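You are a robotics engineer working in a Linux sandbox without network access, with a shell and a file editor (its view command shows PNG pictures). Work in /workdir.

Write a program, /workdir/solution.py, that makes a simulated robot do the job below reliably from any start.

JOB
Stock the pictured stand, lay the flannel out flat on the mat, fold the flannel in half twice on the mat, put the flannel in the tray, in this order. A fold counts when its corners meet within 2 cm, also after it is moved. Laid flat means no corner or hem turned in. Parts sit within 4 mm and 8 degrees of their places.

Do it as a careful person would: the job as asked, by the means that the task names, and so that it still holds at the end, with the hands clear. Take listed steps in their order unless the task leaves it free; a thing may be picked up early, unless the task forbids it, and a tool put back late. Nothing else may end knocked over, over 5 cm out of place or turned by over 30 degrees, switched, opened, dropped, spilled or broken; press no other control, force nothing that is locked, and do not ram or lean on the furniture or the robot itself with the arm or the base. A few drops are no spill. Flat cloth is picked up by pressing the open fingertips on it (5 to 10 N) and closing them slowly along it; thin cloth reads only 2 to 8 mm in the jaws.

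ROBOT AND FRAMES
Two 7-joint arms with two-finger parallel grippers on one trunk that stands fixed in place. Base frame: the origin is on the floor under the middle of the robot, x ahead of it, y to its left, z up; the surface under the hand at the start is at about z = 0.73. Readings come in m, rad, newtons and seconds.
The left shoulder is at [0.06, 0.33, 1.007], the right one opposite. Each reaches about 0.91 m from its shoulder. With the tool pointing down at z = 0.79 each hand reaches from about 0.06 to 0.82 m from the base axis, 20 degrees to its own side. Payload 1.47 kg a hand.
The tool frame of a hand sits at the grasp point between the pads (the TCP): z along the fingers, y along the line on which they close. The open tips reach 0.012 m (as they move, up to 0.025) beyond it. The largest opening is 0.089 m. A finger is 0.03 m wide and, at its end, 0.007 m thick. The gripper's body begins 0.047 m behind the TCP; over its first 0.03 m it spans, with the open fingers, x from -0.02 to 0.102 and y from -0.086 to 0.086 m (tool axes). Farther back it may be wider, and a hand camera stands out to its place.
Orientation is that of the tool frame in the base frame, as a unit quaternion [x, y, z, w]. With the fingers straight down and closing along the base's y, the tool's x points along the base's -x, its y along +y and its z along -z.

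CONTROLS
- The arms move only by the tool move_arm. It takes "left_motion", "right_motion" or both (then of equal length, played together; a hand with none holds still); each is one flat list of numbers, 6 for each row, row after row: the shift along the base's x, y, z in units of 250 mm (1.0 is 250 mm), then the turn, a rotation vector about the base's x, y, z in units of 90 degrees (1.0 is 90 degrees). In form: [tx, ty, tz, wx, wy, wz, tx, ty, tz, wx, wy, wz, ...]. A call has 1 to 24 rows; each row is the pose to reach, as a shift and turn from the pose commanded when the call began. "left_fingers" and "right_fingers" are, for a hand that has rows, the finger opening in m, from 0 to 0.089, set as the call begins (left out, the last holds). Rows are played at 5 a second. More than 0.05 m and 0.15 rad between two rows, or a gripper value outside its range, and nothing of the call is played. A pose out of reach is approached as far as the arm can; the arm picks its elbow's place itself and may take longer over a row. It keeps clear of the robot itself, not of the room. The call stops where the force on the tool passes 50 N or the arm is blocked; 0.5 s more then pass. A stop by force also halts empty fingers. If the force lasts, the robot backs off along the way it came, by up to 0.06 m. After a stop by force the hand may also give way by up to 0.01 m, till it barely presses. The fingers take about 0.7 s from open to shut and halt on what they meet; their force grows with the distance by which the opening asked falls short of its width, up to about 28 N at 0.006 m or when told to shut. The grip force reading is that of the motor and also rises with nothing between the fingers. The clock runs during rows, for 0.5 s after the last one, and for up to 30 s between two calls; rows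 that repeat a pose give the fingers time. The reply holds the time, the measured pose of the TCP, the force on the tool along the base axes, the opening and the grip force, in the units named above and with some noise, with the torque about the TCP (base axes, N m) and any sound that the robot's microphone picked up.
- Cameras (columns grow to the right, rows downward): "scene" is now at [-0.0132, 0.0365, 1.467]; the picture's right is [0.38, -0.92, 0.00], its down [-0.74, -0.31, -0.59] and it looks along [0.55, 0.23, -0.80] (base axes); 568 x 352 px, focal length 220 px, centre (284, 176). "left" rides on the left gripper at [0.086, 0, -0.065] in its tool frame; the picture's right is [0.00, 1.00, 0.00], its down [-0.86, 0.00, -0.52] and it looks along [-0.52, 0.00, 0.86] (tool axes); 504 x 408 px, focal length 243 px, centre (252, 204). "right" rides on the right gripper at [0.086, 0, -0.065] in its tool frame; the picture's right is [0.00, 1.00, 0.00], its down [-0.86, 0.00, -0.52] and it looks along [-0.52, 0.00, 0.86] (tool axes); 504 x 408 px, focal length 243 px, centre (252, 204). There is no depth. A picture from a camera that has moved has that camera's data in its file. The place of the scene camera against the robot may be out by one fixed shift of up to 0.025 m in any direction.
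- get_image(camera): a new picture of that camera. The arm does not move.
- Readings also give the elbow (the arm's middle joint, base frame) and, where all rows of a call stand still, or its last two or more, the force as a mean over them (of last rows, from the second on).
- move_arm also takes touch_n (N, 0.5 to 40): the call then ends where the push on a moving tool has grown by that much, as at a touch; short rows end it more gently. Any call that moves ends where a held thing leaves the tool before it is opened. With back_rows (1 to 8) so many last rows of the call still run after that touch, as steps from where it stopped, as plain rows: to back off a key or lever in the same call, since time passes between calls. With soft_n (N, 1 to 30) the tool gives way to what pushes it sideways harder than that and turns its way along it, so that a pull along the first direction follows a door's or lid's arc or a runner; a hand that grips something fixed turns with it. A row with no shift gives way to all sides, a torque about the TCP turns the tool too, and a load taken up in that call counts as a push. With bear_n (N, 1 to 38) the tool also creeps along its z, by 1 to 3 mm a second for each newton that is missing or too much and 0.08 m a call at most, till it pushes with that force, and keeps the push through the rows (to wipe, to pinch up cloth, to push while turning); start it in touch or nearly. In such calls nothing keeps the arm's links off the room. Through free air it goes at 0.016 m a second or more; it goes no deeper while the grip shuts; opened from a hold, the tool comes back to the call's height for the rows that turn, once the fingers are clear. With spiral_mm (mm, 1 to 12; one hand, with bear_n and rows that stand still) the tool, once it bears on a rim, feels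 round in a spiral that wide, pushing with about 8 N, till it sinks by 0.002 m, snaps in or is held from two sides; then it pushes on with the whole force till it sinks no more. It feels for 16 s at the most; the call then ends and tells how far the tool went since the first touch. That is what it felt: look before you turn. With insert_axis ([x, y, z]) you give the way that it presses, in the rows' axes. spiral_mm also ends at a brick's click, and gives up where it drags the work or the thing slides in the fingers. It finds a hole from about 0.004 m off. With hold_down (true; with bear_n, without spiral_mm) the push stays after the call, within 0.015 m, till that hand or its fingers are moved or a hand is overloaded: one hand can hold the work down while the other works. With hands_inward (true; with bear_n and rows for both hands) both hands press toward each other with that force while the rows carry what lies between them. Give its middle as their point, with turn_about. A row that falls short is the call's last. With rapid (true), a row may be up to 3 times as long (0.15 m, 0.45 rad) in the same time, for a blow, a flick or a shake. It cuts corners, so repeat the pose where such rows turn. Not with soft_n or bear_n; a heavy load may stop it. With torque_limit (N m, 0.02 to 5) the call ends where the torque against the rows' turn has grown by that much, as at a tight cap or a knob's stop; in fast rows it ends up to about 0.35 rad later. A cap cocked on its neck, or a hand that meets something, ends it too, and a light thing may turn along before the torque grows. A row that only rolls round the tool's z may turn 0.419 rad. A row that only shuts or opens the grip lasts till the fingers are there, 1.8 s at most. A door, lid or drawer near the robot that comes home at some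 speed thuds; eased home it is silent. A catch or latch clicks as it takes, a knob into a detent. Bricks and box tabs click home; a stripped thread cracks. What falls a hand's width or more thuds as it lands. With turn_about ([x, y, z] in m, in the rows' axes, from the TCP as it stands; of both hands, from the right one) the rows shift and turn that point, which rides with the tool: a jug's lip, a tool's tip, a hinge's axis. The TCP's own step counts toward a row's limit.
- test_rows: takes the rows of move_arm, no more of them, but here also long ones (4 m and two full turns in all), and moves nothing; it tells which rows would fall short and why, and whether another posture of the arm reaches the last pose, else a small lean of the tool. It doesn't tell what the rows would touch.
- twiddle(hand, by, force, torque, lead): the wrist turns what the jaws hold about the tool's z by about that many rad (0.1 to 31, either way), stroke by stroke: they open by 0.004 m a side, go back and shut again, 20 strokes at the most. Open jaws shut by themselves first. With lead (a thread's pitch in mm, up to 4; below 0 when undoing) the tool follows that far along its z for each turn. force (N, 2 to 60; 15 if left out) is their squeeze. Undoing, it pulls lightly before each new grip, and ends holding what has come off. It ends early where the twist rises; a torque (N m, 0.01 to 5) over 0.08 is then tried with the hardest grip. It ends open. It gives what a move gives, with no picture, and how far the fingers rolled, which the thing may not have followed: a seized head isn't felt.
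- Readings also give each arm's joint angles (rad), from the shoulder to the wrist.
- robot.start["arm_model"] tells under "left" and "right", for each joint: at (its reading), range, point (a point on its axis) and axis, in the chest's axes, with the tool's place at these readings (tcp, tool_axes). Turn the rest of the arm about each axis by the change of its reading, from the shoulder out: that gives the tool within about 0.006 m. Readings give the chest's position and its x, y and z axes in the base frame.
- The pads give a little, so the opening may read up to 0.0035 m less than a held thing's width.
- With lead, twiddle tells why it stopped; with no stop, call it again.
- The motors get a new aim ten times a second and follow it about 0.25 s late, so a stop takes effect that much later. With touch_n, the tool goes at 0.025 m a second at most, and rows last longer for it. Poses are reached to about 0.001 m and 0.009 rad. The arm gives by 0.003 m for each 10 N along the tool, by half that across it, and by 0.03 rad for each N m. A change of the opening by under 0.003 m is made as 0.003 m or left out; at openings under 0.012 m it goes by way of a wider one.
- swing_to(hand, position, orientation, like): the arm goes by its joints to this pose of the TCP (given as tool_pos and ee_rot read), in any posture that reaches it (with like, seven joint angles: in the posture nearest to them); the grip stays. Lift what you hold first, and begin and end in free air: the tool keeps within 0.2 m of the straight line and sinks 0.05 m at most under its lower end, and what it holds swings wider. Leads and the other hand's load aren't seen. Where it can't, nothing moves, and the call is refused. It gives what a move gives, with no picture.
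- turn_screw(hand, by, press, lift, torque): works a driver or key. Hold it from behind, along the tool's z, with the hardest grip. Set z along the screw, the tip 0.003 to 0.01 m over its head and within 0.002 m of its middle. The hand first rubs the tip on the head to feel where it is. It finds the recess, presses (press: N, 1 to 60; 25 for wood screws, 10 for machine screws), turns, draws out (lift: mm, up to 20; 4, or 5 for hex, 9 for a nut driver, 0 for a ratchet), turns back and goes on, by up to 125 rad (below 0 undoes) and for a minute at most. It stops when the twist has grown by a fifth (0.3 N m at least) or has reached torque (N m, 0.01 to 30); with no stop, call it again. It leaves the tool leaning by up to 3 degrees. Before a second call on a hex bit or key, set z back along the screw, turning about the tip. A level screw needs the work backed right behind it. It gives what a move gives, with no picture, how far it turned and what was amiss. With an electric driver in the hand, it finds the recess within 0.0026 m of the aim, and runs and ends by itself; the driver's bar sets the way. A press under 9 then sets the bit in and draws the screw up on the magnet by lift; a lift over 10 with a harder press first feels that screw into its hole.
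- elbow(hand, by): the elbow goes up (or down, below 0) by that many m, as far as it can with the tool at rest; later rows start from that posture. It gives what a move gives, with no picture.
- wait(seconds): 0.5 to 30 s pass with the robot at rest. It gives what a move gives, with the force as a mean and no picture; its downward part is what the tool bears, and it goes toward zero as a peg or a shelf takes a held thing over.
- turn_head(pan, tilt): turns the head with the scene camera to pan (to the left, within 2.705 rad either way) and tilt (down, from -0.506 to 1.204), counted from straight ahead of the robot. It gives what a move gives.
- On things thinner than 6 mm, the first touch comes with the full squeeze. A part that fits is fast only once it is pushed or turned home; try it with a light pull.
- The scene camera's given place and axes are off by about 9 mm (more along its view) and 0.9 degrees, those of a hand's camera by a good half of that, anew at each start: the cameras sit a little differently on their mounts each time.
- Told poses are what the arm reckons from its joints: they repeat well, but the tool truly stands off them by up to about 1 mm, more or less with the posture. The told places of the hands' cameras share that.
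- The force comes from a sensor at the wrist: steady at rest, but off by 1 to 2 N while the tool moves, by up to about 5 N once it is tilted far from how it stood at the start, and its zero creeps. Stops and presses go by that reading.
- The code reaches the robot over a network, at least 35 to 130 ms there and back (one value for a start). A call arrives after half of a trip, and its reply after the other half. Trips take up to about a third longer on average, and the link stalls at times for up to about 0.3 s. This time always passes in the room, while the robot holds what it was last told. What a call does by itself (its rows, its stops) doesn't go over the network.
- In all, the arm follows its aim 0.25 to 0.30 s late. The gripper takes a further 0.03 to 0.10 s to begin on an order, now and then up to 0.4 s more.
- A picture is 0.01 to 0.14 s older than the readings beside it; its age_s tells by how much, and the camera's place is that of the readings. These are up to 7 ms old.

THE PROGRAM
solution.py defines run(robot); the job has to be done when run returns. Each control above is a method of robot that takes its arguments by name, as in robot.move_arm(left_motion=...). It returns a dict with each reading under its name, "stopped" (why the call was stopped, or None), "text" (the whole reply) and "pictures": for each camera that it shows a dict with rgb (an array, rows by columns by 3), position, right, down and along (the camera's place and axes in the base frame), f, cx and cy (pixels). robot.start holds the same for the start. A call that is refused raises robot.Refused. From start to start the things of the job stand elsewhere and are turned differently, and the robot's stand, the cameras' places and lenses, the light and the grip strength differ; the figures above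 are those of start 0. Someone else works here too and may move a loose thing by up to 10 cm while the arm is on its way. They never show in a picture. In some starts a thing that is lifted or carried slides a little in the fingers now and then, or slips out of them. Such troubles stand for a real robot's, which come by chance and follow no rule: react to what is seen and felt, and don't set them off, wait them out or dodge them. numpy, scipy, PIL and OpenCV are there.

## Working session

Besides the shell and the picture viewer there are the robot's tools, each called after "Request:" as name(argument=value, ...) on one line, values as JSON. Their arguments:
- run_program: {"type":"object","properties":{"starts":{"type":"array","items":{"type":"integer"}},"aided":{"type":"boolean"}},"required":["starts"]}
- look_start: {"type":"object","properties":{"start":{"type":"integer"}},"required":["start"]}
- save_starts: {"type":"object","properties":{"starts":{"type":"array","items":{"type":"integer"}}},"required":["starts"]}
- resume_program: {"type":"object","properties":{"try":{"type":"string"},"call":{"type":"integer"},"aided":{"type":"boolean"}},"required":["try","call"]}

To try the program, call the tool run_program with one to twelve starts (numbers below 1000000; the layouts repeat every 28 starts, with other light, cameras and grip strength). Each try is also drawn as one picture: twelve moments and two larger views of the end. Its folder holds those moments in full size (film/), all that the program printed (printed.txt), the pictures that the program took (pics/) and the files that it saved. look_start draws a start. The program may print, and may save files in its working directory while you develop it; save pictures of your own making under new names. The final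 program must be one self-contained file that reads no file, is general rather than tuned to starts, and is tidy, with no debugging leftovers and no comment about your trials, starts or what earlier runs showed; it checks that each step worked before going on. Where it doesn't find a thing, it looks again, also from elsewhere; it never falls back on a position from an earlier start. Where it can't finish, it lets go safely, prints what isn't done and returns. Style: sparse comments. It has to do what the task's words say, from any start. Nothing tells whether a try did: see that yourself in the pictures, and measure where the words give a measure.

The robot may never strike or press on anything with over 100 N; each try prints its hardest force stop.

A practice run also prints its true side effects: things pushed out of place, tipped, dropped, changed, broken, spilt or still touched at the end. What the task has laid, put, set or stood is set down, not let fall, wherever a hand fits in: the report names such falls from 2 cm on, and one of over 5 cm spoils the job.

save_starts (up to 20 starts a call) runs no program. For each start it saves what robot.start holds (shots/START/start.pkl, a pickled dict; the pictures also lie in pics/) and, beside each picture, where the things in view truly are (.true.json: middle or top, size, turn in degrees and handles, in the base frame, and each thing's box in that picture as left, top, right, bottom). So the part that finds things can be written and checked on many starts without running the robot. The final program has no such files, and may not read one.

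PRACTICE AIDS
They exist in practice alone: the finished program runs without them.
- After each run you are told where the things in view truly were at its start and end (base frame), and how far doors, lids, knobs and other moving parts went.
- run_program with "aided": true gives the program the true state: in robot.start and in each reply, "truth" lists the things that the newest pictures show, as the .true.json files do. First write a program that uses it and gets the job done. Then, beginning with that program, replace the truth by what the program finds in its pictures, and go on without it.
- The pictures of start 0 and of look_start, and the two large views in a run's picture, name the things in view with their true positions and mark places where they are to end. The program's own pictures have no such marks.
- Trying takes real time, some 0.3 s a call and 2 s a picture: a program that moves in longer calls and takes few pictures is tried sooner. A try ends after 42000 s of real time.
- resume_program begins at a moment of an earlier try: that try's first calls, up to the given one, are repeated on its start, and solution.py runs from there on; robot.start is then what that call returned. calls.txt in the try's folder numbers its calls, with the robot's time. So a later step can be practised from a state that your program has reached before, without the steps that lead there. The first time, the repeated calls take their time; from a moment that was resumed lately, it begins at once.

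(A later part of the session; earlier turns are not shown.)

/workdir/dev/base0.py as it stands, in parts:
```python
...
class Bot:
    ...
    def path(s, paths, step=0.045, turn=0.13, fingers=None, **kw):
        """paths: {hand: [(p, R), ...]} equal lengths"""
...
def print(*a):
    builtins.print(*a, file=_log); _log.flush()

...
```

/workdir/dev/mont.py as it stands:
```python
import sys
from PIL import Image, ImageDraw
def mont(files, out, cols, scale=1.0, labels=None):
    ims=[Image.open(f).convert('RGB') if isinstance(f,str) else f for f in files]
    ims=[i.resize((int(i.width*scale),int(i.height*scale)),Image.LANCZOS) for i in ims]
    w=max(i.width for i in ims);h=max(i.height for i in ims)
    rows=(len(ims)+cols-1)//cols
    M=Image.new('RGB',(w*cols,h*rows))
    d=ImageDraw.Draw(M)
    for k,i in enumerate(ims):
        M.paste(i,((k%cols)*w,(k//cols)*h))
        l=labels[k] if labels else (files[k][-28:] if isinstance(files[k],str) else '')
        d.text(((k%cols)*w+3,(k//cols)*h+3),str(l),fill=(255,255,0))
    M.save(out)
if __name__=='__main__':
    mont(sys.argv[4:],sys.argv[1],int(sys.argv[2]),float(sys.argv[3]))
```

```bash
cd /workdir; cat > dev/ortho.py <<'E'
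import numpy as np, cv2, pickle, glob, sys
from PIL import Image, ImageDraw
sys.path.insert(0,'/workdir/dev')
from mont import mont
def ortho(p, c=(0.43,0.22), n=340, res=0.0016, z=0.731, corners=None):
    g=(np.arange(n)-n/2)*res
    X=c[0]-g[:,None]+0*g[None,:];Y=c[1]-g[None,:]+0*g[:,None]
    P=np.stack([X,Y,0*X+z],-1)-p['position']
    w=P@p['along'];u=p['cx']+p['f']*(P@p['right'])/w;v=p['cy']+p['f']*(P@p['down'])/w
    im=Image.fromarray(cv2.remap(p['rgb'],u.astype('f'),v.astype('f'),cv2.INTER_LINEAR));d=ImageDraw.Draw(im)
    t=p.get('truth',{}).get('flannel')
    if t:
        for k,q in enumerate(np.array(t['own_corners'])):
            q=p['position']+(q-p['position'])*(z-p['position'][2])/(q[2]-p['position'][2])
            x=n/2-(q[1]-c[1])/res;y=n/2-(q[0]-c[0])/res
            d.ellipse([x-2,y-2,x+2,y+2],outline=(255,255,0));d.text((x+4,y),str(k),fill=(255,255,0))
        d.text((3,n-12),str(t['lies_open']),fill=(255,255,0))
    return im
if __name__=='__main__':
    fs=sys.argv[3:]
    mont([ortho(pickle.load(open(f,'rb'))) for f in fs],'/workdir/view/a.png',int(sys.argv[1]),float(sys.argv[2]),[f.split('/',1)[1][:-4] for f in fs])
E
python3 dev/ortho.py 6 0.95 $(for s in 3 31 59 104 132 160 17 45 73; do ls runs/007_start$s/kite*_r.pkl; done); grep -H -E "TEXT|SHORT|shut|real" runs/007*/log.txt | cut -c10-260
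```

```text
start104/log.txt:shut left [0.3977 0.2547 0.7545] F [-0.6 -0.1  0.3] gap 0.0021 27.8 t 8.5
start104/log.txt:TEXT ['right hand out of reach, approached as far as the arm can: row 6 (row 6: joint 1, 7 at its end (1 is at the shoulder); short by 0.011 m and 0.035 rad)']
start104/log.txt:SHORT [('left', array([0.4198, 0.3605, 1.0196]), array([0.42, 0.36, 1.02])), ('right', array([0.4152, 0.03  , 1.0198]), array([0.42, 0.04, 1.02]))] 6
start104/log.txt:shut left [0.3792 0.0474 0.7559] F [-1.5  0.1  6.6] gap 0.0029 2.9 t 38.0
start104/log.txt:TEXT ['right hand out of reach, approached as far as the arm can: row 12 (row 12: joint 1, 7 at its end (1 is at the shoulder); short by 0.008 m and 0.0 rad)']
start104/log.txt:SHORT [('left', array([0.4202, 0.3667, 1.0066]), array([0.42, 0.36, 1.02])), ('right', array([0.4112, 0.0071, 1.0177]), array([0.42, 0.04, 1.02]))] 13
start104/log.txt:real 262.3947868347168
start132/log.txt:TEXT ['stops so far: 1, the hardest at 78 N', 'stopped in row 1 (left hand): the force on the tool passed its limit at 78 N (the readings are from after the stop); the commanded pose is now the measured one']
start132/log.txt:shut left [0.3977 0.254  0.7552] F [ 0.2 -0.3 -0.2] gap 0.0016 27.8 t 7.1
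start132/log.txt:TEXT ["left hand out of reach, approached as far as the arm can: row 10 (row 10: the arm would meet the robot's body; short by 0.023 m and 0.105 rad)", 'stops so far: 1, the hardest at 78 N']
start132/log.txt:SHORT [('left', array([0.4097, 0.1849, 1.0031]), array([0.42, 0.12, 1.19]))] 16
start132/log.txt:TEXT ["left hand out of reach, approached as far as the arm can: row 1 (row 1: the arm would meet the robot's body; short by 0.029 m and 0.0 rad)", 'stops so far: 1, the hardest at 78 N']
start132/log.txt:SHORT [('left', array([0.4094, 0.1845, 1.0045]), array([0.42  , 0.3887, 0.8227]))] 24
start132/log.txt:TEXT ['stops so far: 1, the hardest at 78 N']
start132/log.txt:SHORT [('left', array([0.4095, 0.2407, 0.9463]), array([0.42 , 0.445, 0.765]))] 3
start132/log.txt:TEXT ['stops so far: 1, the hardest at 78 N']
start132/log.txt:TEXT ['stops so far: 1, the hardest at 78 N']
start132/log.txt:TEXT ['right hand out of reach, approached as far as the arm can: row 18 (row 18: joint 1, 7 at its end (1 is at the shoulder); short by 0.013 m and 0.035 rad)', 'stops so far: 1, the hardest at 78 N']
start132/log.txt:SHORT [('left', array([0.4205, 0.3591, 1.0197]), array([0.42, 0.36, 1.02])), ('right', array([0.4158, 0.0282, 1.0186]), array([0.42, 0.04, 1.02]))] 18
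start132/log.txt:TEXT ['stops so far: 1, the hardest at 78 N']
start132/log.txt:TEXT ['left hand out of reach, approached as far as the arm can: row 18 (row 18: joint 7 at its end (1 is at the shoulder); short by 0.012 m and 0.122 rad)', 'stops so far: 1, the hardest at 78 N']
start132/log.txt:SHORT [('left', array([0.5338, 0.2495, 0.8639]), array([0.5733, 0.2111, 0.783 ]))] 24
start132/log.txt:TEXT ['stops so far: 1, the hardest at 78 N']
start132/log.txt:SHORT [('left', array([0.5336, 0.2499, 0.8375]), array([0.5733, 0.2111, 0.756 ]))] 1
start132/log.txt:TEXT ['stops so far: 1, the hardest at 78 N']
start132/log.txt:TEXT ['stops so far: 1, the hardest at 78 N']
start132/log.txt:shut left [0.5338 0.2501 0.8251] F [ 0.2 -0.1 -0.3] gap 0.0 23.4 t 28.8
start132/log.txt:TEXT ['stops so far: 1, the hardest at 78 N']
start132/log.txt:TEXT ['stops so far: 1, the hardest at 78 N']
start132/log.txt:TEXT ['stops so far: 1, the hardest at 78 N']
start132/log.txt:TEXT ['stops so far: 1, the hardest at 78 N']
start132/log.txt:TEXT ['right hand out of reach, approached as far as the arm can: row 12 (row 12: joint 1, 7 at its end (1 is at the shoulder); short by 0.009 m and 0.0 rad)', 'stops so far: 1, the hardest at 78 N']
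start132/log.txt:SHORT [('left', array([0.4202, 0.3666, 1.0058]), array([0.42, 0.36, 1.02])), ('right', array([0.4115, 0.0076, 1.0178]), array([0.42, 0.04, 1.02]))] 13
start132/log.txt:real 132.13462853431702
start160/log.txt:shut left [0.4003 0.2544 0.7579] F [0.3 0.5 6.8] gap 0.0016 28.0 t 8.9
start160/log.txt:TEXT ['right hand out of reach, approached as far as the arm can: row 13 (row 13: joint 1, 7 at its end (1 is at the shoulder); short by 0.014 m and 0.035 rad)']
start160/log.txt:SHORT [('left', array([0.4201, 0.36  , 1.0204]), array([0.42, 0.36, 1.02])), ('right', array([0.4154, 0.0279, 1.0186]), array([0.42, 0.04, 1.02]))] 13
start160/log.txt:shut left [0.4534 0.163  0.7594] F [0.4 0.5 5.3] gap 0.0043 28.0 t 37.3
start160/log.txt:TEXT ['right hand out of reach, approached as far as the arm can: row 12 (row 12: joint 1, 7 at its end (1 is at the shoulder); short by 0.009 m and 0.0 rad)']
start160/log.txt:SHORT [('left', array([0.4202, 0.3664, 1.0068]), array([0.42, 0.36, 1.02])), ('right', array([0.4115, 0.0072, 1.018 ]), array([0.42, 0.04, 1.02]))] 13
start160/log.txt:real 339.21339440345764
start17/log.txt:shut left [0.384  0.2414 0.7547] F [-1.5 -0.5  6.2] gap 0.002 23.8 t 8.2
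start17/log.txt:SHORT [('left', array([0.4233, 0.4411, 0.7756]), array([0.42 , 0.445, 0.765]))] 23
start17/log.txt:SHORT [('left', array([0.4203, 0.4447, 0.8449]), array([0.4234, 0.4431, 0.8559]))] 2
start17/log.txt:TEXT ['right hand out of reach, approached as far as the arm can: row 6 (row 6: joint 1, 7 at its end (1 is at the shoulder); short by 0.012 m and 0.035 rad)']
start17/log.txt:SHORT [('left', array([0.4206, 0.3605, 1.0189]), array([0.42, 0.36, 1.02])), ('right', array([0.4147, 0.0293, 1.0192]), array([0.42, 0.04, 1.02]))] 6
start17/log.txt:shut left [0.3354 0.0413 0.7556] F [-0.2  1.   6.9] gap 0.002 23.8 t 32.3
start17/log.txt:SHORT [('left', array([0.4228, 0.4469, 0.7764]), array([0.42 , 0.445, 0.765]))] 23
start17/log.txt:SHORT [('left', array([0.4195, 0.4453, 0.8451]), array([0.4227, 0.447 , 0.8572]))] 2
start17/log.txt:TEXT ['right hand out of reach, approached as far as the arm can: row 12 (row 12: joint 1, 7 at its end (1 is at the shoulder); short by 0.009 m and 0.0 rad)']
start17/log.txt:SHORT [('left', array([0.4204, 0.3667, 1.0068]), array([0.42, 0.36, 1.02])), ('right', array([0.4111, 0.0075, 1.0176]), array([0.42, 0.04, 1.02]))] 13
start17/log.txt:real 257.99104499816895
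start3/log.txt:shut left [0.3566 0.212  0.7547] F [-0.4  0.4  4.6] gap 0.0024 21.9 t 8.6
start3/log.txt:TEXT ['right hand out of reach, approached as far as the arm can: row 6 (row 6: joint 1, 7 at its end (1 is at the shoulder); short by 0.012 m and 0.035 rad)']
start3/log.txt:SHORT [('left', array([0.4195, 0.3611, 1.0195]), array([0.42, 0.36, 1.02])), ('right', array([0.4149, 0.0306, 1.0178]), array([0.42, 0.04, 1.02]))] 6
start3/log.txt:shut left [0.33   0.0218 0.757 ] F [0.7 0.8 6.1] gap 0.0024 4.9 t 34.7
start3/log.txt:TEXT ['right hand out of reach, approached as far as the arm can: row 12 (row 12: joint 1, 7 at its end (1 is at the shoulder); short by 0.009 m and 0.0 rad)']
start3/log.txt:SHORT [('left', array([0.4203, 0.3673, 1.0062]), array([0.42, 0.36, 1.02])), ('right', array([0.4114, 0.0067, 1.0174]), array([0.42, 0.04, 1.02]))] 13
start3/log.txt:real 238.21042227745056
start31/log.txt:TEXT ['stops so far: 1, the hardest at 114 N', 'stopped in row 1 (left hand): the force on the tool passed its limit at 114 N (the readings are from after the stop); the commanded pose is now the measured one']
start31/log.txt:shut left [0.3567 0.212  0.7549] F [-0.2  0.   0.2] gap 0.0023 26.7 t 7.8
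start31/log.txt:TEXT ['left hand out of reach, approached as far as the arm can: row 7 (row 7: joint 2, 7 at its end (1 is at the shoulder); short by 0.009 m and 0.035 rad)', 'stops so far: 1, the hardest at 114 N']
start31/log.txt:SHORT [('left', array([0.3822, 0.1765, 0.9564]), array([0.42, 0.12, 1.19]))] 14
start31/log.txt:TEXT ["left hand out of reach, approached as far as the arm can: row 3 (row 3: the arm would meet the robot's body; short by 0.028 m and 0.0 rad)", 'stops so far: 1, the hardest at 114 N']
start31/log.txt:SHORT [('left', array([0.3899, 0.1521, 1.0012]), array([0.42  , 0.3473, 0.8653]))] 24
start31/log.txt:TEXT ['stops so far: 1, the hardest at 114 N']
start31/log.txt:SHORT [('left', array([0.3898, 0.25  , 0.9006]), array([0.42 , 0.445, 0.765]))] 5
start31/log.txt:TEXT ['stops so far: 1, the hardest at 114 N']
start31/log.txt:TEXT ['stops so far: 1, the hardest at 114 N']
start31/log.txt:TEXT ['right hand out of reach, approached as far as the arm can: row 18 (row 18: joint 1, 7 at its end (1 is at the shoulder); short by 0.013 m and 0.035 rad)', 'stops so far: 1, the hardest at 114 N']
start31/log.txt:SHORT [('left', array([0.4197, 0.3598, 1.0192]), array([0.42, 0.36, 1.02])), ('right', array([0.4147, 0.0278, 1.0189]), array([0.42, 0.04, 1.02]))] 18
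start31/log.txt:TEXT ['stops so far: 1, the hardest at 114 N']
start31/log.txt:TEXT ['left hand out of reach, approached as far as the arm can: row 18 (row 18: joint 7 at its end (1 is at the shoulder); short by 0.009 m and 0.087 rad)', 'stops so far: 1, the hardest at 114 N']
start31/log.txt:SHORT [('left', array([0.5214, 0.2452, 0.8692]), array([0.5611, 0.2006, 0.81  ]))] 24
start31/log.txt:TEXT ['left hand out of reach, approached as far as the arm can: row 1 (row 1: joint 7 at its end (1 is at the shoulder); short by 0.008 m and 0.0 rad)', 'stops so far: 1, the hardest at 114 N']
start31/log.txt:SHORT [('left', array([0.5205, 0.2447, 0.8499]), array([0.5611, 0.2006, 0.756 ]))] 2
start31/log.txt:TEXT ['stops so far: 1, the hardest at 114 N']
start31/log.txt:TEXT ['stops so far: 1, the hardest at 114 N']
start31/log.txt:shut left [0.5205 0.2448 0.8397] F [0.  0.4 0.6] gap 0.0 20.3 t 31.8
start31/log.txt:TEXT ['stops so far: 1, the hardest at 114 N']
start31/log.txt:TEXT ['stops so far: 1, the hardest at 114 N']
start31/log.txt:TEXT ['stops so far: 1, the hardest at 114 N']
start31/log.txt:TEXT ['stops so far: 1, the hardest at 114 N']
start31/log.txt:TEXT ['right hand out of reach, approached as far as the arm can: row 12 (row 12: joint 1, 7 at its end (1 is at the shoulder); short by 0.009 m and 0.0 rad)', 'stops so far: 1, the hardest at 114 N']
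start31/log.txt:SHORT [('left', array([0.4205, 0.3671, 1.0065]), array([0.42, 0.36, 1.02])), ('right', array([0.411 , 0.006 , 1.0181]), array([0.42, 0.04, 1.02]))] 13
start31/log.txt:real 158.21421265602112
start45/log.txt:TEXT ['stops so far: 1, the hardest at 50 N', 'stopped in row 1 (left hand): the force on the tool passed its limit at 50 N (the readings are from after the stop); the commanded pose is now the measured one']
start45/log.txt:shut left [0.3845 0.2421 0.7551] F [-0.1  0.2  0.9] gap 0.002 26.3 t 7.6
start45/log.txt:TEXT ["left hand out of reach, approached as far as the arm can: row 12 (row 12: the arm would meet the robot's body; short by 0.024 m and 0.122 rad)", 'stops so far: 1, the hardest at 50 N']
start45/log.txt:SHORT [('left', array([0.405 , 0.173 , 1.0224]), array([0.42, 0.12, 1.19]))] 18
start45/log.txt:TEXT ["left hand out of reach, approached as far as the arm can: row 1 (row 1: the arm would meet the robot's body; short by 0.027 m and 0.0 rad)", 'stops so far: 1, the hardest at 50 N']
start45/log.txt:SHORT [('left', array([0.405 , 0.1726, 1.0178]), array([0.42  , 0.3887, 0.8227]))] 24
start45/log.txt:TEXT ['stops so far: 1, the hardest at 50 N']
start45/log.txt:SHORT [('left', array([0.4045, 0.2294, 0.9598]), array([0.42 , 0.445, 0.765]))] 3
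start45/log.txt:TEXT ['stops so far: 1, the hardest at 50 N']
start45/log.txt:TEXT ['stops so far: 1, the hardest at 50 N']
start45/log.txt:TEXT ['right hand out of reach, approached as far as the arm can: row 18 (row 18: joint 1, 7 at its end (1 is at the shoulder); short by 0.013 m and 0.035 rad)', 'stops so far: 1, the hardest at 50 N']
start45/log.txt:SHORT [('left', array([0.4197, 0.3595, 1.0193]), array([0.42, 0.36, 1.02])), ('right', array([0.4153, 0.0282, 1.0185]), array([0.42, 0.04, 1.02]))] 18
start45/log.txt:TEXT ['stops so far: 1, the hardest at 50 N']
start45/log.txt:TEXT ['left hand out of reach, approached as far as the arm can: row 17 (row 17: joint 7 at its end (1 is at the shoulder); short by 0.019 m and 0.14 rad)', 'stops so far: 1, the hardest at 50 N']
start45/log.txt:SHORT [('left', array([0.5239, 0.1667, 0.8427]), array([0.5442, 0.1284, 0.756 ]))] 21
start45/log.txt:TEXT ['stops so far: 1, the hardest at 50 N']
start45/log.txt:TEXT ['stops so far: 1, the hardest at 50 N']
start45/log.txt:shut left [0.5238 0.1668 0.8327] F [-0.1 -0.1  0. ] gap 0.0 22.1 t 29.9
start45/log.txt:TEXT ['stops so far: 1, the hardest at 50 N']
start45/log.txt:TEXT ['stops so far: 1, the hardest at 50 N']
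start45/log.txt:SHORT [('left', array([0.4226, 0.4407, 0.7749]), array([0.42 , 0.445, 0.765]))] 23
start45/log.txt:TEXT ['stops so far: 1, the hardest at 50 N']
start45/log.txt:TEXT ['stops so far: 1, the hardest at 50 N']
start45/log.txt:SHORT [('left', array([0.4194, 0.4451, 0.845 ]), array([0.4226, 0.4417, 0.8554]))] 2
start45/log.txt:TEXT ['right hand out of reach, approached as far as the arm can: row 12 (row 12: joint 1, 7 at its end (1 is at the shoulder); short by 0.009 m and 0.0 rad)', 'stops so far: 1, the hardest at 50 N']
start45/log.txt:SHORT [('left', array([0.4201, 0.3662, 1.0072]), array([0.42, 0.36, 1.02])), ('right', array([0.4106, 0.0073, 1.0178]), array([0.42, 0.04, 1.02]))] 13
start45/log.txt:real 149.7633249759674
start59/log.txt:shut left [0.3591 0.2112 0.7587] F [1.8 0.9 6.8] gap 0.0 20.9 t 8.7
start59/log.txt:TEXT ['right hand out of reach, approached as far as the arm can: row 13 (row 13: joint 1, 7 at its end (1 is at the shoulder); short by 0.014 m and 0.035 rad)']
start59/log.txt:SHORT [('left', array([0.4204, 0.3593, 1.0196]), array([0.42, 0.36, 1.02])), ('right', array([0.4157, 0.0267, 1.018 ]), array([0.42, 0.04, 1.02]))] 13
start59/log.txt:TEXT ['left hand out of reach, approached as far as the arm can: row 17 (row 17: joint 7 at its end (1 is at the shoulder); short by 0.003 m and 0.035 rad)']
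start59/log.txt:SHORT [('left', array([0.4901, 0.2216, 0.8514]), array([0.5072, 0.1864, 0.756 ]))] 23
start59/log.txt:shut left [0.4902 0.2218 0.84  ] F [ 0.3  0.5 -0.1] gap 0.0 18.3 t 32.5
start59/log.txt:TEXT ['right hand out of reach, approached as far as the arm can: row 12 (row 12: joint 1, 7 at its end (1 is at the shoulder); short by 0.009 m and 0.0 rad)']
start59/log.txt:SHORT [('left', array([0.4202, 0.3662, 1.0061]), array([0.42, 0.36, 1.02])), ('right', array([0.411 , 0.0076, 1.0179]), array([0.42, 0.04, 1.02]))] 13
start59/log.txt:real 132.36297035217285
start73/log.txt:shut left [0.3862 0.2414 0.7588] F [ 0.8 -0.6  7.2] gap 0.0 22.8 t 9.1
start73/log.txt:SHORT [('left', array([0.4213, 0.4421, 0.7749]), array([0.42 , 0.445, 0.765]))] 23
start73/log.txt:TEXT ['right hand out of reach, approached as far as the arm can: row 13 (row 13: joint 1, 7 at its end (1 is at the shoulder); short by 0.013 m and 0.035 rad)']
start73/log.txt:SHORT [('left', array([0.4201, 0.3599, 1.0198]), array([0.42, 0.36, 1.02])), ('right', array([0.4152, 0.0287, 1.0188]), array([0.42, 0.04, 1.02]))] 13
start73/log.txt:TEXT ['left hand out of reach, approached as far as the arm can: row 16 (row 16: joint 7 at its end (1 is at the shoulder); short by 0.005 m and 0.035 rad)']
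start73/log.txt:SHORT [('left', array([0.5138, 0.1415, 0.8254]), array([0.5211, 0.124 , 0.756 ]))] 19
start73/log.txt:shut left [0.513  0.1416 0.8138] F [0.  0.  0.2] gap 0.0 21.4 t 34.8
start73/log.txt:SHORT [('left', array([0.4226, 0.441 , 0.7747]), array([0.42 , 0.445, 0.765]))] 23
start73/log.txt:SHORT [('left', array([0.4194, 0.4447, 0.8449]), array([0.4219, 0.442 , 0.8553]))] 2
start73/log.txt:TEXT ['right hand out of reach, approached as far as the arm can: row 12 (row 12: joint 1, 7 at its end (1 is at the shoulder); short by 0.009 m and 0.0 rad)']
start73/log.txt:SHORT [('left', array([0.4209, 0.3669, 1.0057]), array([0.42, 0.36, 1.02])), ('right', array([0.4107, 0.0063, 1.0177]), array([0.42, 0.04, 1.02]))] 13
start73/log.txt:real 136.00372982025146
```

View /workdir/view/a.png

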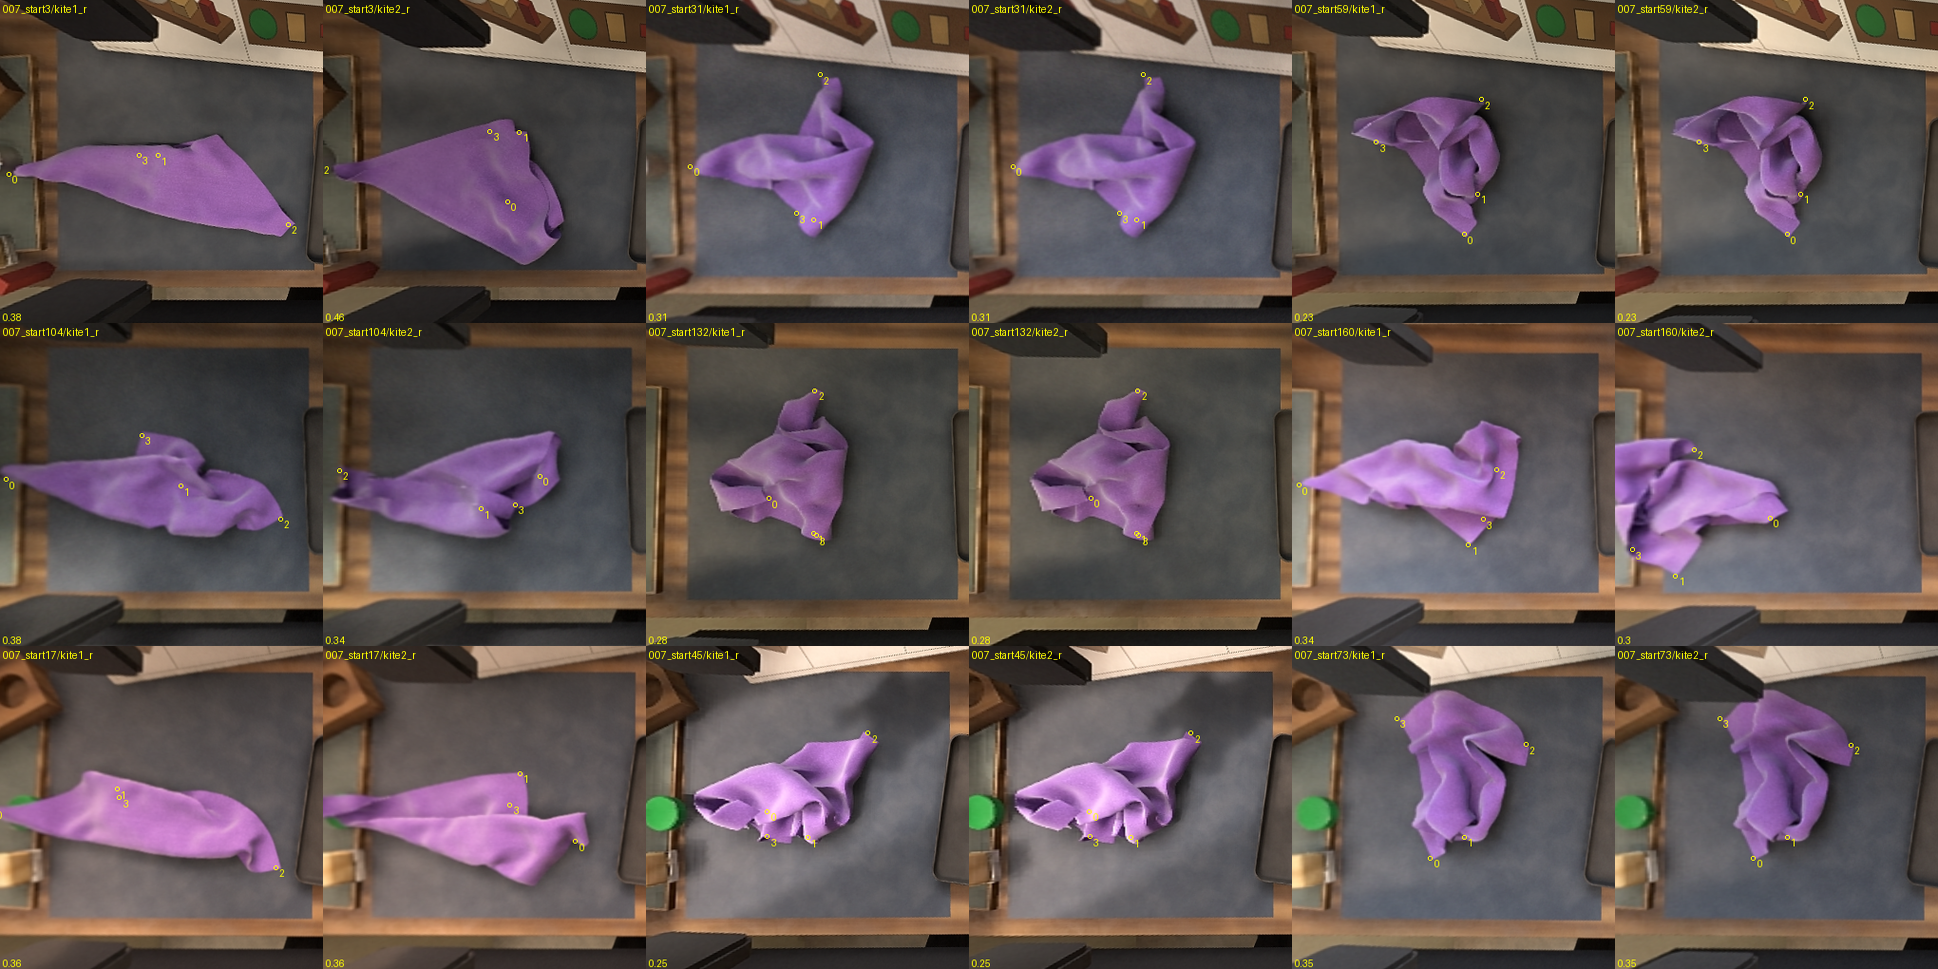

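```bash
cd /workdir; for s in 31 132 45 104; do head -6 runs/007_start$s/log.txt | grep -v flannel | cut -c1-150; head -7 runs/007_start$s/calls.txt | tr '\n' ';'; echo; done; python3 - <<'E'
import pickle,glob,numpy as np
for s in (0,2,3,5,8,19):
    st=pickle.load(open(f'/workdir/shots/{s}/start.pkl','rb'))
    print(st['left_tool_pos'],st['left_joint angles'],st['right_tool_pos'],st['right_joint angles'])
for s in (3,17,31):
    st=pickle.load(open(f'/workdir/runs/007_start{s}/kite2_l.pkl','rb'))['state']
    print(st['left_tool_pos'],st['left_joint angles'],st['right_tool_pos'],st['right_joint angles'])
E
```

```text
variant 1
press left [0.3567 0.2115 0.753 ] F [-3.3 -0.6  5.5] gap 0.0502 0.5 t 6.6
TEXT ['stops so far: 1, the hardest at 114 N', 'stopped in row 1 (left hand): the force on the tool passed its limit at 114 N (the readings are from a
shut left [0.3567 0.212  0.7549] F [-0.2  0.   0.2] gap 0.0023 26.7 t 7.8
TEXT ['left hand out of reach, approached as far as the arm can: row 7 (row 7: joint 2, 7 at its end (1 is at the shoulder); short by 0.009 m and 0.03
1 0.1 s get_image;2 3.2 s move_arm;3 5.6 s move_arm;4 6.6 s move_arm;5 7.8 s move_arm;6 7.9 s get_image;7 9.9 s move_arm;
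variant 4
press left [0.3968 0.2543 0.753 ] F [-1.6  0.4  4.2] gap 0.05 0.5 t 6.1
TEXT ['stops so far: 1, the hardest at 78 N', 'stopped in row 1 (left hand): the force on the tool passed its limit at 78 N (the readings are from aft
shut left [0.3977 0.254  0.7552] F [ 0.2 -0.3 -0.2] gap 0.0016 27.8 t 7.1
TEXT ["left hand out of reach, approached as far as the arm can: row 10 (row 10: the arm would meet the robot's body; short by 0.023 m and 0.105 rad)"
1 0.1 s get_image;2 2.5 s move_arm;3 5.0 s move_arm;4 6.1 s move_arm;5 7.1 s move_arm;6 7.2 s get_image;7 9.8 s move_arm;
variant 1
press left [0.384  0.242  0.7529] F [-2.3  0.6  6.2] gap 0.05 0.7 t 6.3
TEXT ['stops so far: 1, the hardest at 50 N', 'stopped in row 1 (left hand): the force on the tool passed its limit at 50 N (the readings are from aft
shut left [0.3845 0.2421 0.7551] F [-0.1  0.2  0.9] gap 0.002 26.3 t 7.6
TEXT ["left hand out of reach, approached as far as the arm can: row 12 (row 12: the arm would meet the robot's body; short by 0.024 m and 0.122 rad)"
1 0.1 s get_image;2 2.7 s move_arm;3 5.3 s move_arm;4 6.3 s move_arm;5 7.6 s move_arm;6 7.7 s get_image;7 10.9 s move_arm;
variant 3
press left [0.3982 0.2545 0.7527] F [-2.1  0.4  5. ] gap 0.0499 0.4 t 6.1
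shut left [0.3977 0.2547 0.7545] F [-0.6 -0.1  0.3] gap 0.0021 27.8 t 8.5
 left [0.4209 0.1206 1.1891] F [ 0.5  0.  -0.7] gap 0.0021 28.4 t 11.8
1 0.1 s get_image;2 2.6 s move_arm;3 5.1 s move_arm;4 6.1 s move_arm;5 8.5 s move_arm;6 8.6 s get_image;7 11.8 s move_arm;
[0.3639, 0.5273, 1.0925] [-0.97, -0.412, 0.309, 2.061, 0.124, 1.477, 2.447] [0.4615, 0.0352, 1.0031] [0.635, 0.227, 0.117, 1.656, -0.03, 1.258, -2.382]
[0.0662, 0.6239, 1.0238] [-1.525, -0.642, -0.019, 2.442, -0.012, 1.34, 1.604] [0.3883, 0.0545, 1.0739] [0.798, 0.094, 0.072, 1.623, -0.007, 1.424, -2.269]
[0.0662, 0.6234, 0.9958] [-1.508, -0.635, -0.033, 2.517, -0.019, 1.262, 1.611] [0.4618, 0.0209, 1.0016] [0.536, 0.199, 0.202, 1.7, -0.042, 1.246, -2.396]
[0.3619, 0.5004, 1.086] [-0.689, -0.449, 0.136, 2.126, 0.059, 1.461, 2.569] [0.3861, 0.0662, 1.0611] [0.742, 0.117, 0.15, 1.632, -0.017, 1.395, -2.246]
[0.1531, 0.6087, 1.0275] [-1.147, -0.644, -0.077, 2.433, -0.049, 1.351, 1.943] [0.458, 0.0652, 1.0176] [0.719, 0.29, 0.075, 1.527, -0.021, 1.326, -2.346]
[0.0684, 0.7303, 1.0925] [-1.501, -0.262, -0.04, 1.953, -0.01, 1.449, 1.602] [0.3901, 0.0329, 1.0678] [0.759, 0.04, 0.075, 1.705, -0.003, 1.396, -2.307]
[0.4203, 0.3673, 1.0062] [-1.485, -0.935, 0.984, 2.251, 0.735, 1.541, 0.913] [0.4114, 0.0067, 1.0174] [3.056, -1.641, -0.803, 1.731, -1.511, 2.339, -3.065]
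[0.4204, 0.3667, 1.0068] [-1.473, -0.915, 0.984, 2.244, 0.717, 1.534, 0.923] [0.4111, 0.0075, 1.0176] [3.06, -1.642, -0.801, 1.733, -1.515, 2.339, -3.063]
[0.4205, 0.3671, 1.0065] [-1.756, -1.281, 0.969, 2.208, 0.963, 1.84, 0.698] [0.411, 0.006, 1.0181] [3.056, -1.642, -0.799, 1.737, -1.513, 2.34, -3.063]
```

```bash
cd /workdir
mkdir -p src; cat > src/10_core.py <<'E'
"""Stocks the polishing stand, then spreads the flannel, folds it twice and lays it in the tray."""
import itertools
from collections import namedtuple

import cv2
import numpy as np
from scipy import ndimage
from scipy.optimize import least_squares
from scipy.spatial.transform import Rotation as Rot

PI = np.pi
UP = np.array([0.0, 0.0, 1.0])
TABLE = 0.73
OPEN = 0.089
HANDS = ("left", "right")
SHOULDER = {"left": np.array([0.06, 0.33, 1.007]), "right": np.array([0.06, -0.33, 1.007])}
CAMERA_MOUNT = np.array([0.086, 0.0, -0.065])
POINTING_DOWN = Rot.from_quat([0, 1, 0, 0])


class Trouble(Exception):
    """A step could not be done."""


def vec(*parts):
    return np.hstack(parts).astype(float)


def norm(v):
    return np.linalg.norm(v, axis=-1)


def unit(v):
    return np.asarray(v, float) / max(np.linalg.norm(v), 1e-9)


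def heading(angle):
    return np.array([np.cos(angle), np.sin(angle)])


def angle_of(v):
    return np.arctan2(v[1], v[0])


def left_of(v):
    return np.array([-v[1], v[0]])


def wrap(angle, about=0.0, period=2 * PI):
    return (angle - about + period / 2) % period - period / 2 + about


def tip_reach(gap):
    """How far the fingertips stand beyond the TCP; they swing on an arc."""
    return float(np.interp(gap, [0, 0.02, 0.035, 0.05, 0.07, OPEN], [0.0255, 0.0257, 0.025, 0.0235, 0.019, 0.012]))


# ---------------------------------------------------------------- poses and motion

class Pose:
    """A tool pose: place, yaw (not wrapped) and lean (the level way in which the fingers point, in rad)."""

    def __init__(self, p, yaw, lean=(0.0, 0.0)):
        self.p, self.yaw, self.lean = np.array(p, float), float(yaw), np.array(lean, float)

    @staticmethod
    def of(p, rot, near_yaw):
        z = rot.apply(UP)
        lean = unit(z[:2]) * np.arctan2(norm(z[:2]), -z[2])
        x = (Pose.tilt(lean).inv() * rot).apply([1, 0, 0])
        return Pose(p, wrap(angle_of(-x), near_yaw), lean)

    @staticmethod
    def tilt(lean):
        return Rot.from_rotvec([lean[1], -lean[0], 0.0])

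    @staticmethod
    def by_point(place, yaw, lean=(0.0, 0.0), point=(0.0, 0.0, 0.0255)):
        """The pose that brings a point of the tool (the shut fingertips, if none is named) to a place."""
        pose = Pose(place, yaw, lean)
        return pose.moved(-pose.rot.apply(point))

    @property
    def rot(self):
        return Pose.tilt(self.lean) * Rot.from_rotvec(self.yaw * UP) * POINTING_DOWN

    def point(self, local):
        return self.p + self.rot.apply(local)

    def moved(self, shift):
        return Pose(self.p + shift, self.yaw, self.lean)

    def at_height(self, z):
        return Pose(vec(self.p[:2], z), self.yaw, self.lean)

    def toward(self, other, share):
        return Pose(self.p + share * (other.p - self.p), self.yaw + share * (other.yaw - self.yaw),
                    self.lean + share * (other.lean - self.lean))


def azimuth(hand, p):
    return angle_of(np.asarray(p)[:2] - SHOULDER[hand][:2])


def wrist_slack(hand, pose):
    """How far the last joint is from its end stop, in rad; the stop is where the camera faces the shoulder."""
    turn = pose.yaw - azimuth(hand, pose.point([0, 0, -0.25]))
    return min(-0.09 - turn, turn + 6.19)


def reach_slack(hand, pose):
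    """How much farther the arm could stretch, in m."""
    axis = pose.rot.apply(UP)
    flange = pose.p - 0.247 * axis - SHOULDER[hand]
    across = flange - axis * (flange @ axis)
    return 0.64 - norm(flange - 0.076 * unit(across))


class Rig:
    """The robot, with the poses last commanded and the corrections of the hand cameras' mounts."""

    def __init__(self, robot):
        self.robot, self.now = robot, robot.start
        self.aim = {hand: self.pose(hand) for hand in HANDS}
        self.mount = {hand: np.zeros(6) for hand in HANDS}

    def pose(self, hand):
        p, wrist = np.array(self.now[hand + "_tool_pos"]), self.now[hand + "_joint angles"][6]
        near_yaw = azimuth(hand, p) - PI + (wrist if hand == "left" else -wrist)
        return Pose.of(p, Rot.from_quat(self.now[hand + "_ee_rot"]), near_yaw)

    def force(self, hand):
        return np.array(self.now.get(hand + "_mean force", self.now[hand + "_wrist_force"]))

    def gap(self, hand):
        return self.now[hand + "_finger_gap"]

    def heard(self, sound):
        return any(sound in line for line in self.now["text"].lower().splitlines())

    def rows(self, hand, poses):
        start = self.aim[hand]
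        back = start.rot.inv()
        return [float(x) for q in poses for x in vec((q.p - start.p) / 0.25, (q.rot * back).as_rotvec() / (PI / 2))]

    def play(self, tracks, fingers=None, **options):
        """Plays a pose a row for each hand. Returns whether all rows ran to their end."""
        count = len(next(iter(tracks.values())))
        for first in range(0, count, 24):
            part = {hand: track[first:first + 24] for hand, track in tracks.items()}
            call = {hand + "_motion": self.rows(hand, poses) for hand, poses in part.items()}
            if fingers is not None and first == 0:
                call.update({hand + "_fingers": float(np.clip(fingers, 0, OPEN)) for hand in part})
            self.now = self.robot.move_arm(**call, **options)
            whole = not self.now["stopped"] and "out of reach" not in self.now["text"]
            for hand, poses in part.items():
                self.aim[hand] = poses[-1] if whole and not options else self.pose(hand)
            if not whole:
                return False
        return True

    def tracks(self, routes, step, rest):
        """Cuts routes (waypoints for each hand, None to stay) into rows of at most step metres."""
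        tracks = {hand: [self.aim[hand]] for hand in routes}
        for goals in zip(*routes.values()):
            legs = [(track[-1], goal or track[-1]) for track, goal in zip(tracks.values(), goals)]
            size = max(max(norm(b.p - a.p) / step, (abs(b.yaw - a.yaw) + norm(b.lean - a.lean)) / 0.125) for a, b in legs)
            count = max(1, int(np.ceil(size)))
            for track, (a, b) in zip(tracks.values(), legs):
                track += [a.toward(b, (k + 1) / count) for k in range(count)]
        return {hand: track[1:] + track[-1:] * rest for hand, track in tracks.items()}

    def move(self, routes, step=0.04, fingers=None, rest=0, **options):
        return self.play(self.tracks(routes, step, rest), fingers, **options)

    def go(self, hand, *route, **options):
        return self.move({hand: route}, **options)

    def stay(self, hands, rows=1, fingers=None, **options):
        hands = [hands] if isinstance(hands, str) else hands
        return self.play({hand: [self.aim[hand]] * rows for hand in hands}, fingers, **options)

    def can_play(self, routes):
        """Asks the robot whether the arms could follow these routes."""
        tracks = self.tracks(routes, 0.2, 0)
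        count = len(next(iter(tracks.values())))
        picks = np.unique(np.linspace(0, count - 1, min(count, 24)).round().astype(int))
        reply = self.robot.test_rows(**{hand + "_motion": self.rows(hand, [track[k] for k in picks])
                                        for hand, track in tracks.items()})
        return "short" not in reply["text"]

    def look(self, hand):
        picture = self.robot.get_image(camera=hand)["pictures"][hand]
        return View(picture, self.mount[hand])


def viewpoint(target, height, yaw, slant=0.0):
    """The pose whose camera is height above the target and sees it clear of the fingers, slant off the plumb line."""
    ahead = heading(yaw)
    eye = vec(np.asarray(target)[:2] - ahead * height * np.tan(slant), TABLE + height)
    return Pose.by_point(eye, yaw, ahead * (slant - 0.3), CAMERA_MOUNT)


E
cat > src/20_view.py <<'E'
# ---------------------------------------------------------------- pictures

class View:
    """A picture with its camera; mount corrects the told camera (shift and turn in its own axes)."""

    def __init__(self, picture, mount=np.zeros(6)):
        self.picture, self.rgb = picture, picture["rgb"]
        told = np.column_stack([picture["right"], picture["down"], picture["along"]])
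        self.eye = picture["position"] + told @ mount[:3]
        self.axes = told @ Rot.from_rotvec(mount[3:]).as_matrix()
        self.f, self.centre = picture["f"], np.array([picture["cx"], picture["cy"]]) - 0.5

    def project(self, points):
        local = (np.asarray(points) - self.eye) @ self.axes
        return self.centre + self.f * local[..., :2] / np.maximum(local[..., 2:], 1e-3)

    def rays(self, pixels):
        flat = (np.asarray(pixels, float) - self.centre) / self.f
        return np.concatenate([flat, np.ones(flat.shape[:-1] + (1,))], -1) @ self.axes.T

    def on_plane(self, pixels, z):
        rays = self.rays(pixels)
        return self.eye + rays * (z - self.eye[2]) / np.minimum(rays[..., 2:], -1e-3)

    def free(self):
        """The pixels that the hand's own open fingers never cover."""
        rows, cols = np.indices(self.rgb.shape[:2])
        x, y = np.abs(cols - self.centre[0]) / self.f, (rows - self.centre[1]) / self.f
        return (y < 0.1) | ((x < 0.3) & (y < 0.65))


class Plan:
    """A square grid on a level plane, onto which pictures are drawn as seen from above."""

    def __init__(self, middle, size, cell, z=TABLE):
        self.count, self.cell, self.z = int(size / cell), cell, z
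        self.corner = np.asarray(middle)[:2] + size / 2

    def place(self, pixels):
        return self.corner - np.asarray(pixels, float)[..., ::-1] * self.cell

    def pixel(self, places):
        return (self.corner - np.asarray(places)[..., :2])[..., ::-1] / self.cell

    def places(self):
        return self.place(np.indices((self.count, self.count))[::-1].transpose(1, 2, 0))

    def draw(self, view, image):
        basis = np.array([[0, -self.cell, self.corner[0]], [-self.cell, 0, self.corner[1]], [0, 0, self.z]])
        basis[:, 2] -= view.eye
        lens = np.array([[view.f, 0, view.centre[0]], [0, view.f, view.centre[1]], [0, 0, 1]])
        return cv2.warpPerspective(image, lens @ view.axes.T @ basis, (self.count, self.count),
                                   flags=cv2.INTER_LINEAR | cv2.WARP_INVERSE_MAP)

    def seen(self, view):
        return self.draw(view, view.free().astype(np.float32)) > 0.99


E
cat > dev/devtools.py <<'E'
# ---- development only
import builtins, os, pickle, time
np.set_printoptions(precision=4, suppress=True, linewidth=200)
START = int(os.getcwd().split('start')[-1].split('_')[0]) if 'start' in os.getcwd() else 0
_log = open('log.txt', 'w') if 'runs' in os.getcwd() else None
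def print(*a):
    builtins.print(*a, file=_log, flush=True)
TRUTH = {}
class Spy:
    """Logs calls and saves pictures."""
    STD = ('tool_pos', 'ee_rot', 'wrist_force', 'moment', 'finger_gap', 'finger_force', 'joint angles', 'elbow:', 'mean force', 'joints allow', 'chest', 'head pan', 'stops so far')
    def __init__(s, robot):
        s.r = robot; s.start = robot.start; s.Refused = robot.Refused; s.n = 0; s.last = robot.start; s.calls = open('trace.txt', 'w')
        TRUTH.update({t['name']: t for t in robot.start.get('truth', [])})
    def __getattr__(s, name):
        def call(**k):
            import sys
            f = sys._getframe(1); chain = []
            while f and len(chain) < 6:
                if f.f_code.co_name not in ('play', 'move', 'go', 'stay', 'look', '<module>', '<dictcomp>', '<listcomp>'): chain.append(f.f_code.co_name)
                if f.f_code.co_name == 'run': break
                f = f.f_back
            r = getattr(s.r, name)(**k); s.n += 1
            TRUTH.update({t['name']: t for t in r.get('truth', [])})
            extra = [l for l in r['text'].split('\n') if not l.startswith('t:') and not any(x in l[:32] for x in s.STD) and l != 'taken']
            if name == 'get_image':
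                p = r['pictures'][k['camera']]
                pickle.dump({**p, 'truth': {t['name']: t for t in r.get('truth', [])}, 'state': {a: b for a, b in s.last.items() if a not in ('pictures', 'truth', 'text')}, 'by': chain}, open('p%03d_%s_%s.pkl' % (s.n, k['camera'], chain[0]), 'wb'))
                line = k['camera']
            elif 't' in r:
                s.last = r
                line = 't=%.1f ' % r['t'] + str({a: b for a, b in k.items() if 'motion' not in a})
                for h in HANDS:
                    if h + '_motion' in k or k.get('hand') == h:
                        line += ' | %s %s F%s g%s/%s J%s' % (h[0], r[h + '_tool_pos'], r.get(h + '_mean force', r[h + '_wrist_force']), r[h + '_finger_gap'], r[h + '_finger_force'], np.round(r[h + '_joint angles'], 1).tolist())
            else: line = ''
            s.calls.write('%d %s %s %s %s\n' % (s.n, '<'.join(chain[:3]), name, line, extra or '')); s.calls.flush()
            if name != 'test_rows' and any(('out of reach' in l or 'passed its limit' in l or 'blocked' in l) for l in extra): print('!!', s.n, chain[:2], str(extra)[:200])
            return r
        return call

E
cat > dev/exp_survey.py <<'E'
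def run(robot):
    rig = Rig(Spy(robot))
    L = [viewpoint((0.45, 0.58), 0.40, -0.3, 0.15), viewpoint((0.45, 0.55), 0.38, -1.7, 0.3), viewpoint((0.42, 0.57), 0.36, -3.1, 0.3), viewpoint((0.45, 0.58), 0.33, -4.5, 0.4)]
    R = [viewpoint((0.45, 0.08), 0.40, 0.2, 0.3), viewpoint((0.42, -0.10), 0.36, -1.3, 0.2), viewpoint((0.36, -0.05), 0.33, -2.8, 0.3), viewpoint((0.40, 0.05), 0.36, -4.3, 0.4)]
    for l, r in zip(L, R):
        print(l.p, r.p, wrist_slack('left', l), wrist_slack('right', r), reach_slack('left', l), reach_slack('right', r))
        print(rig.can_play({'left': [l], 'right': [r]}))
        rig.move({'left': [l], 'right': [r]}, fingers=OPEN, rest=2)
        rig.look('left'); rig.look('right')
    rig.move({'left': [viewpoint((0.43, 0.22), 0.44, -PI / 2, 0.05)], 'right': [Pose([0.3, -0.25, 1.0], -PI / 2)]}, rest=2)
    rig.look('left')
    for name, z in (('polishing stand', 0.2), ('wax tin', 0.18), ('wax tin lid', 0.17), ('buffing block', 0.18), ('rouge bar', 0.2)):
        c = np.array(TRUTH[name]['centre']); az = azimuth('left', c)
        for yaw in (az - 0.7, az - 2.0):
            v = viewpoint(c, z, yaw, 0.4)
            rig.go('left', v.at_height(max(v.p[2], 0.9)), v, rest=2)
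            rig.look('left')
        rig.go('left', v.at_height(0.9))
E
cat > dev/build.sh <<'E'
#!/bin/bash
# build.sh            -> final program;  build.sh exp.py -> dev program
cd /workdir
if [ -z "$1" ]; then cat src/*.py > solution.py; else cat src/*.py dev/devtools.py "$@" > solution.py; fi
python3 -c "import ast;ast.parse(open('solution.py').read())"
E
chmod +x dev/build.sh; dev/build.sh dev/exp_survey.py
```

```text
(no output)
```

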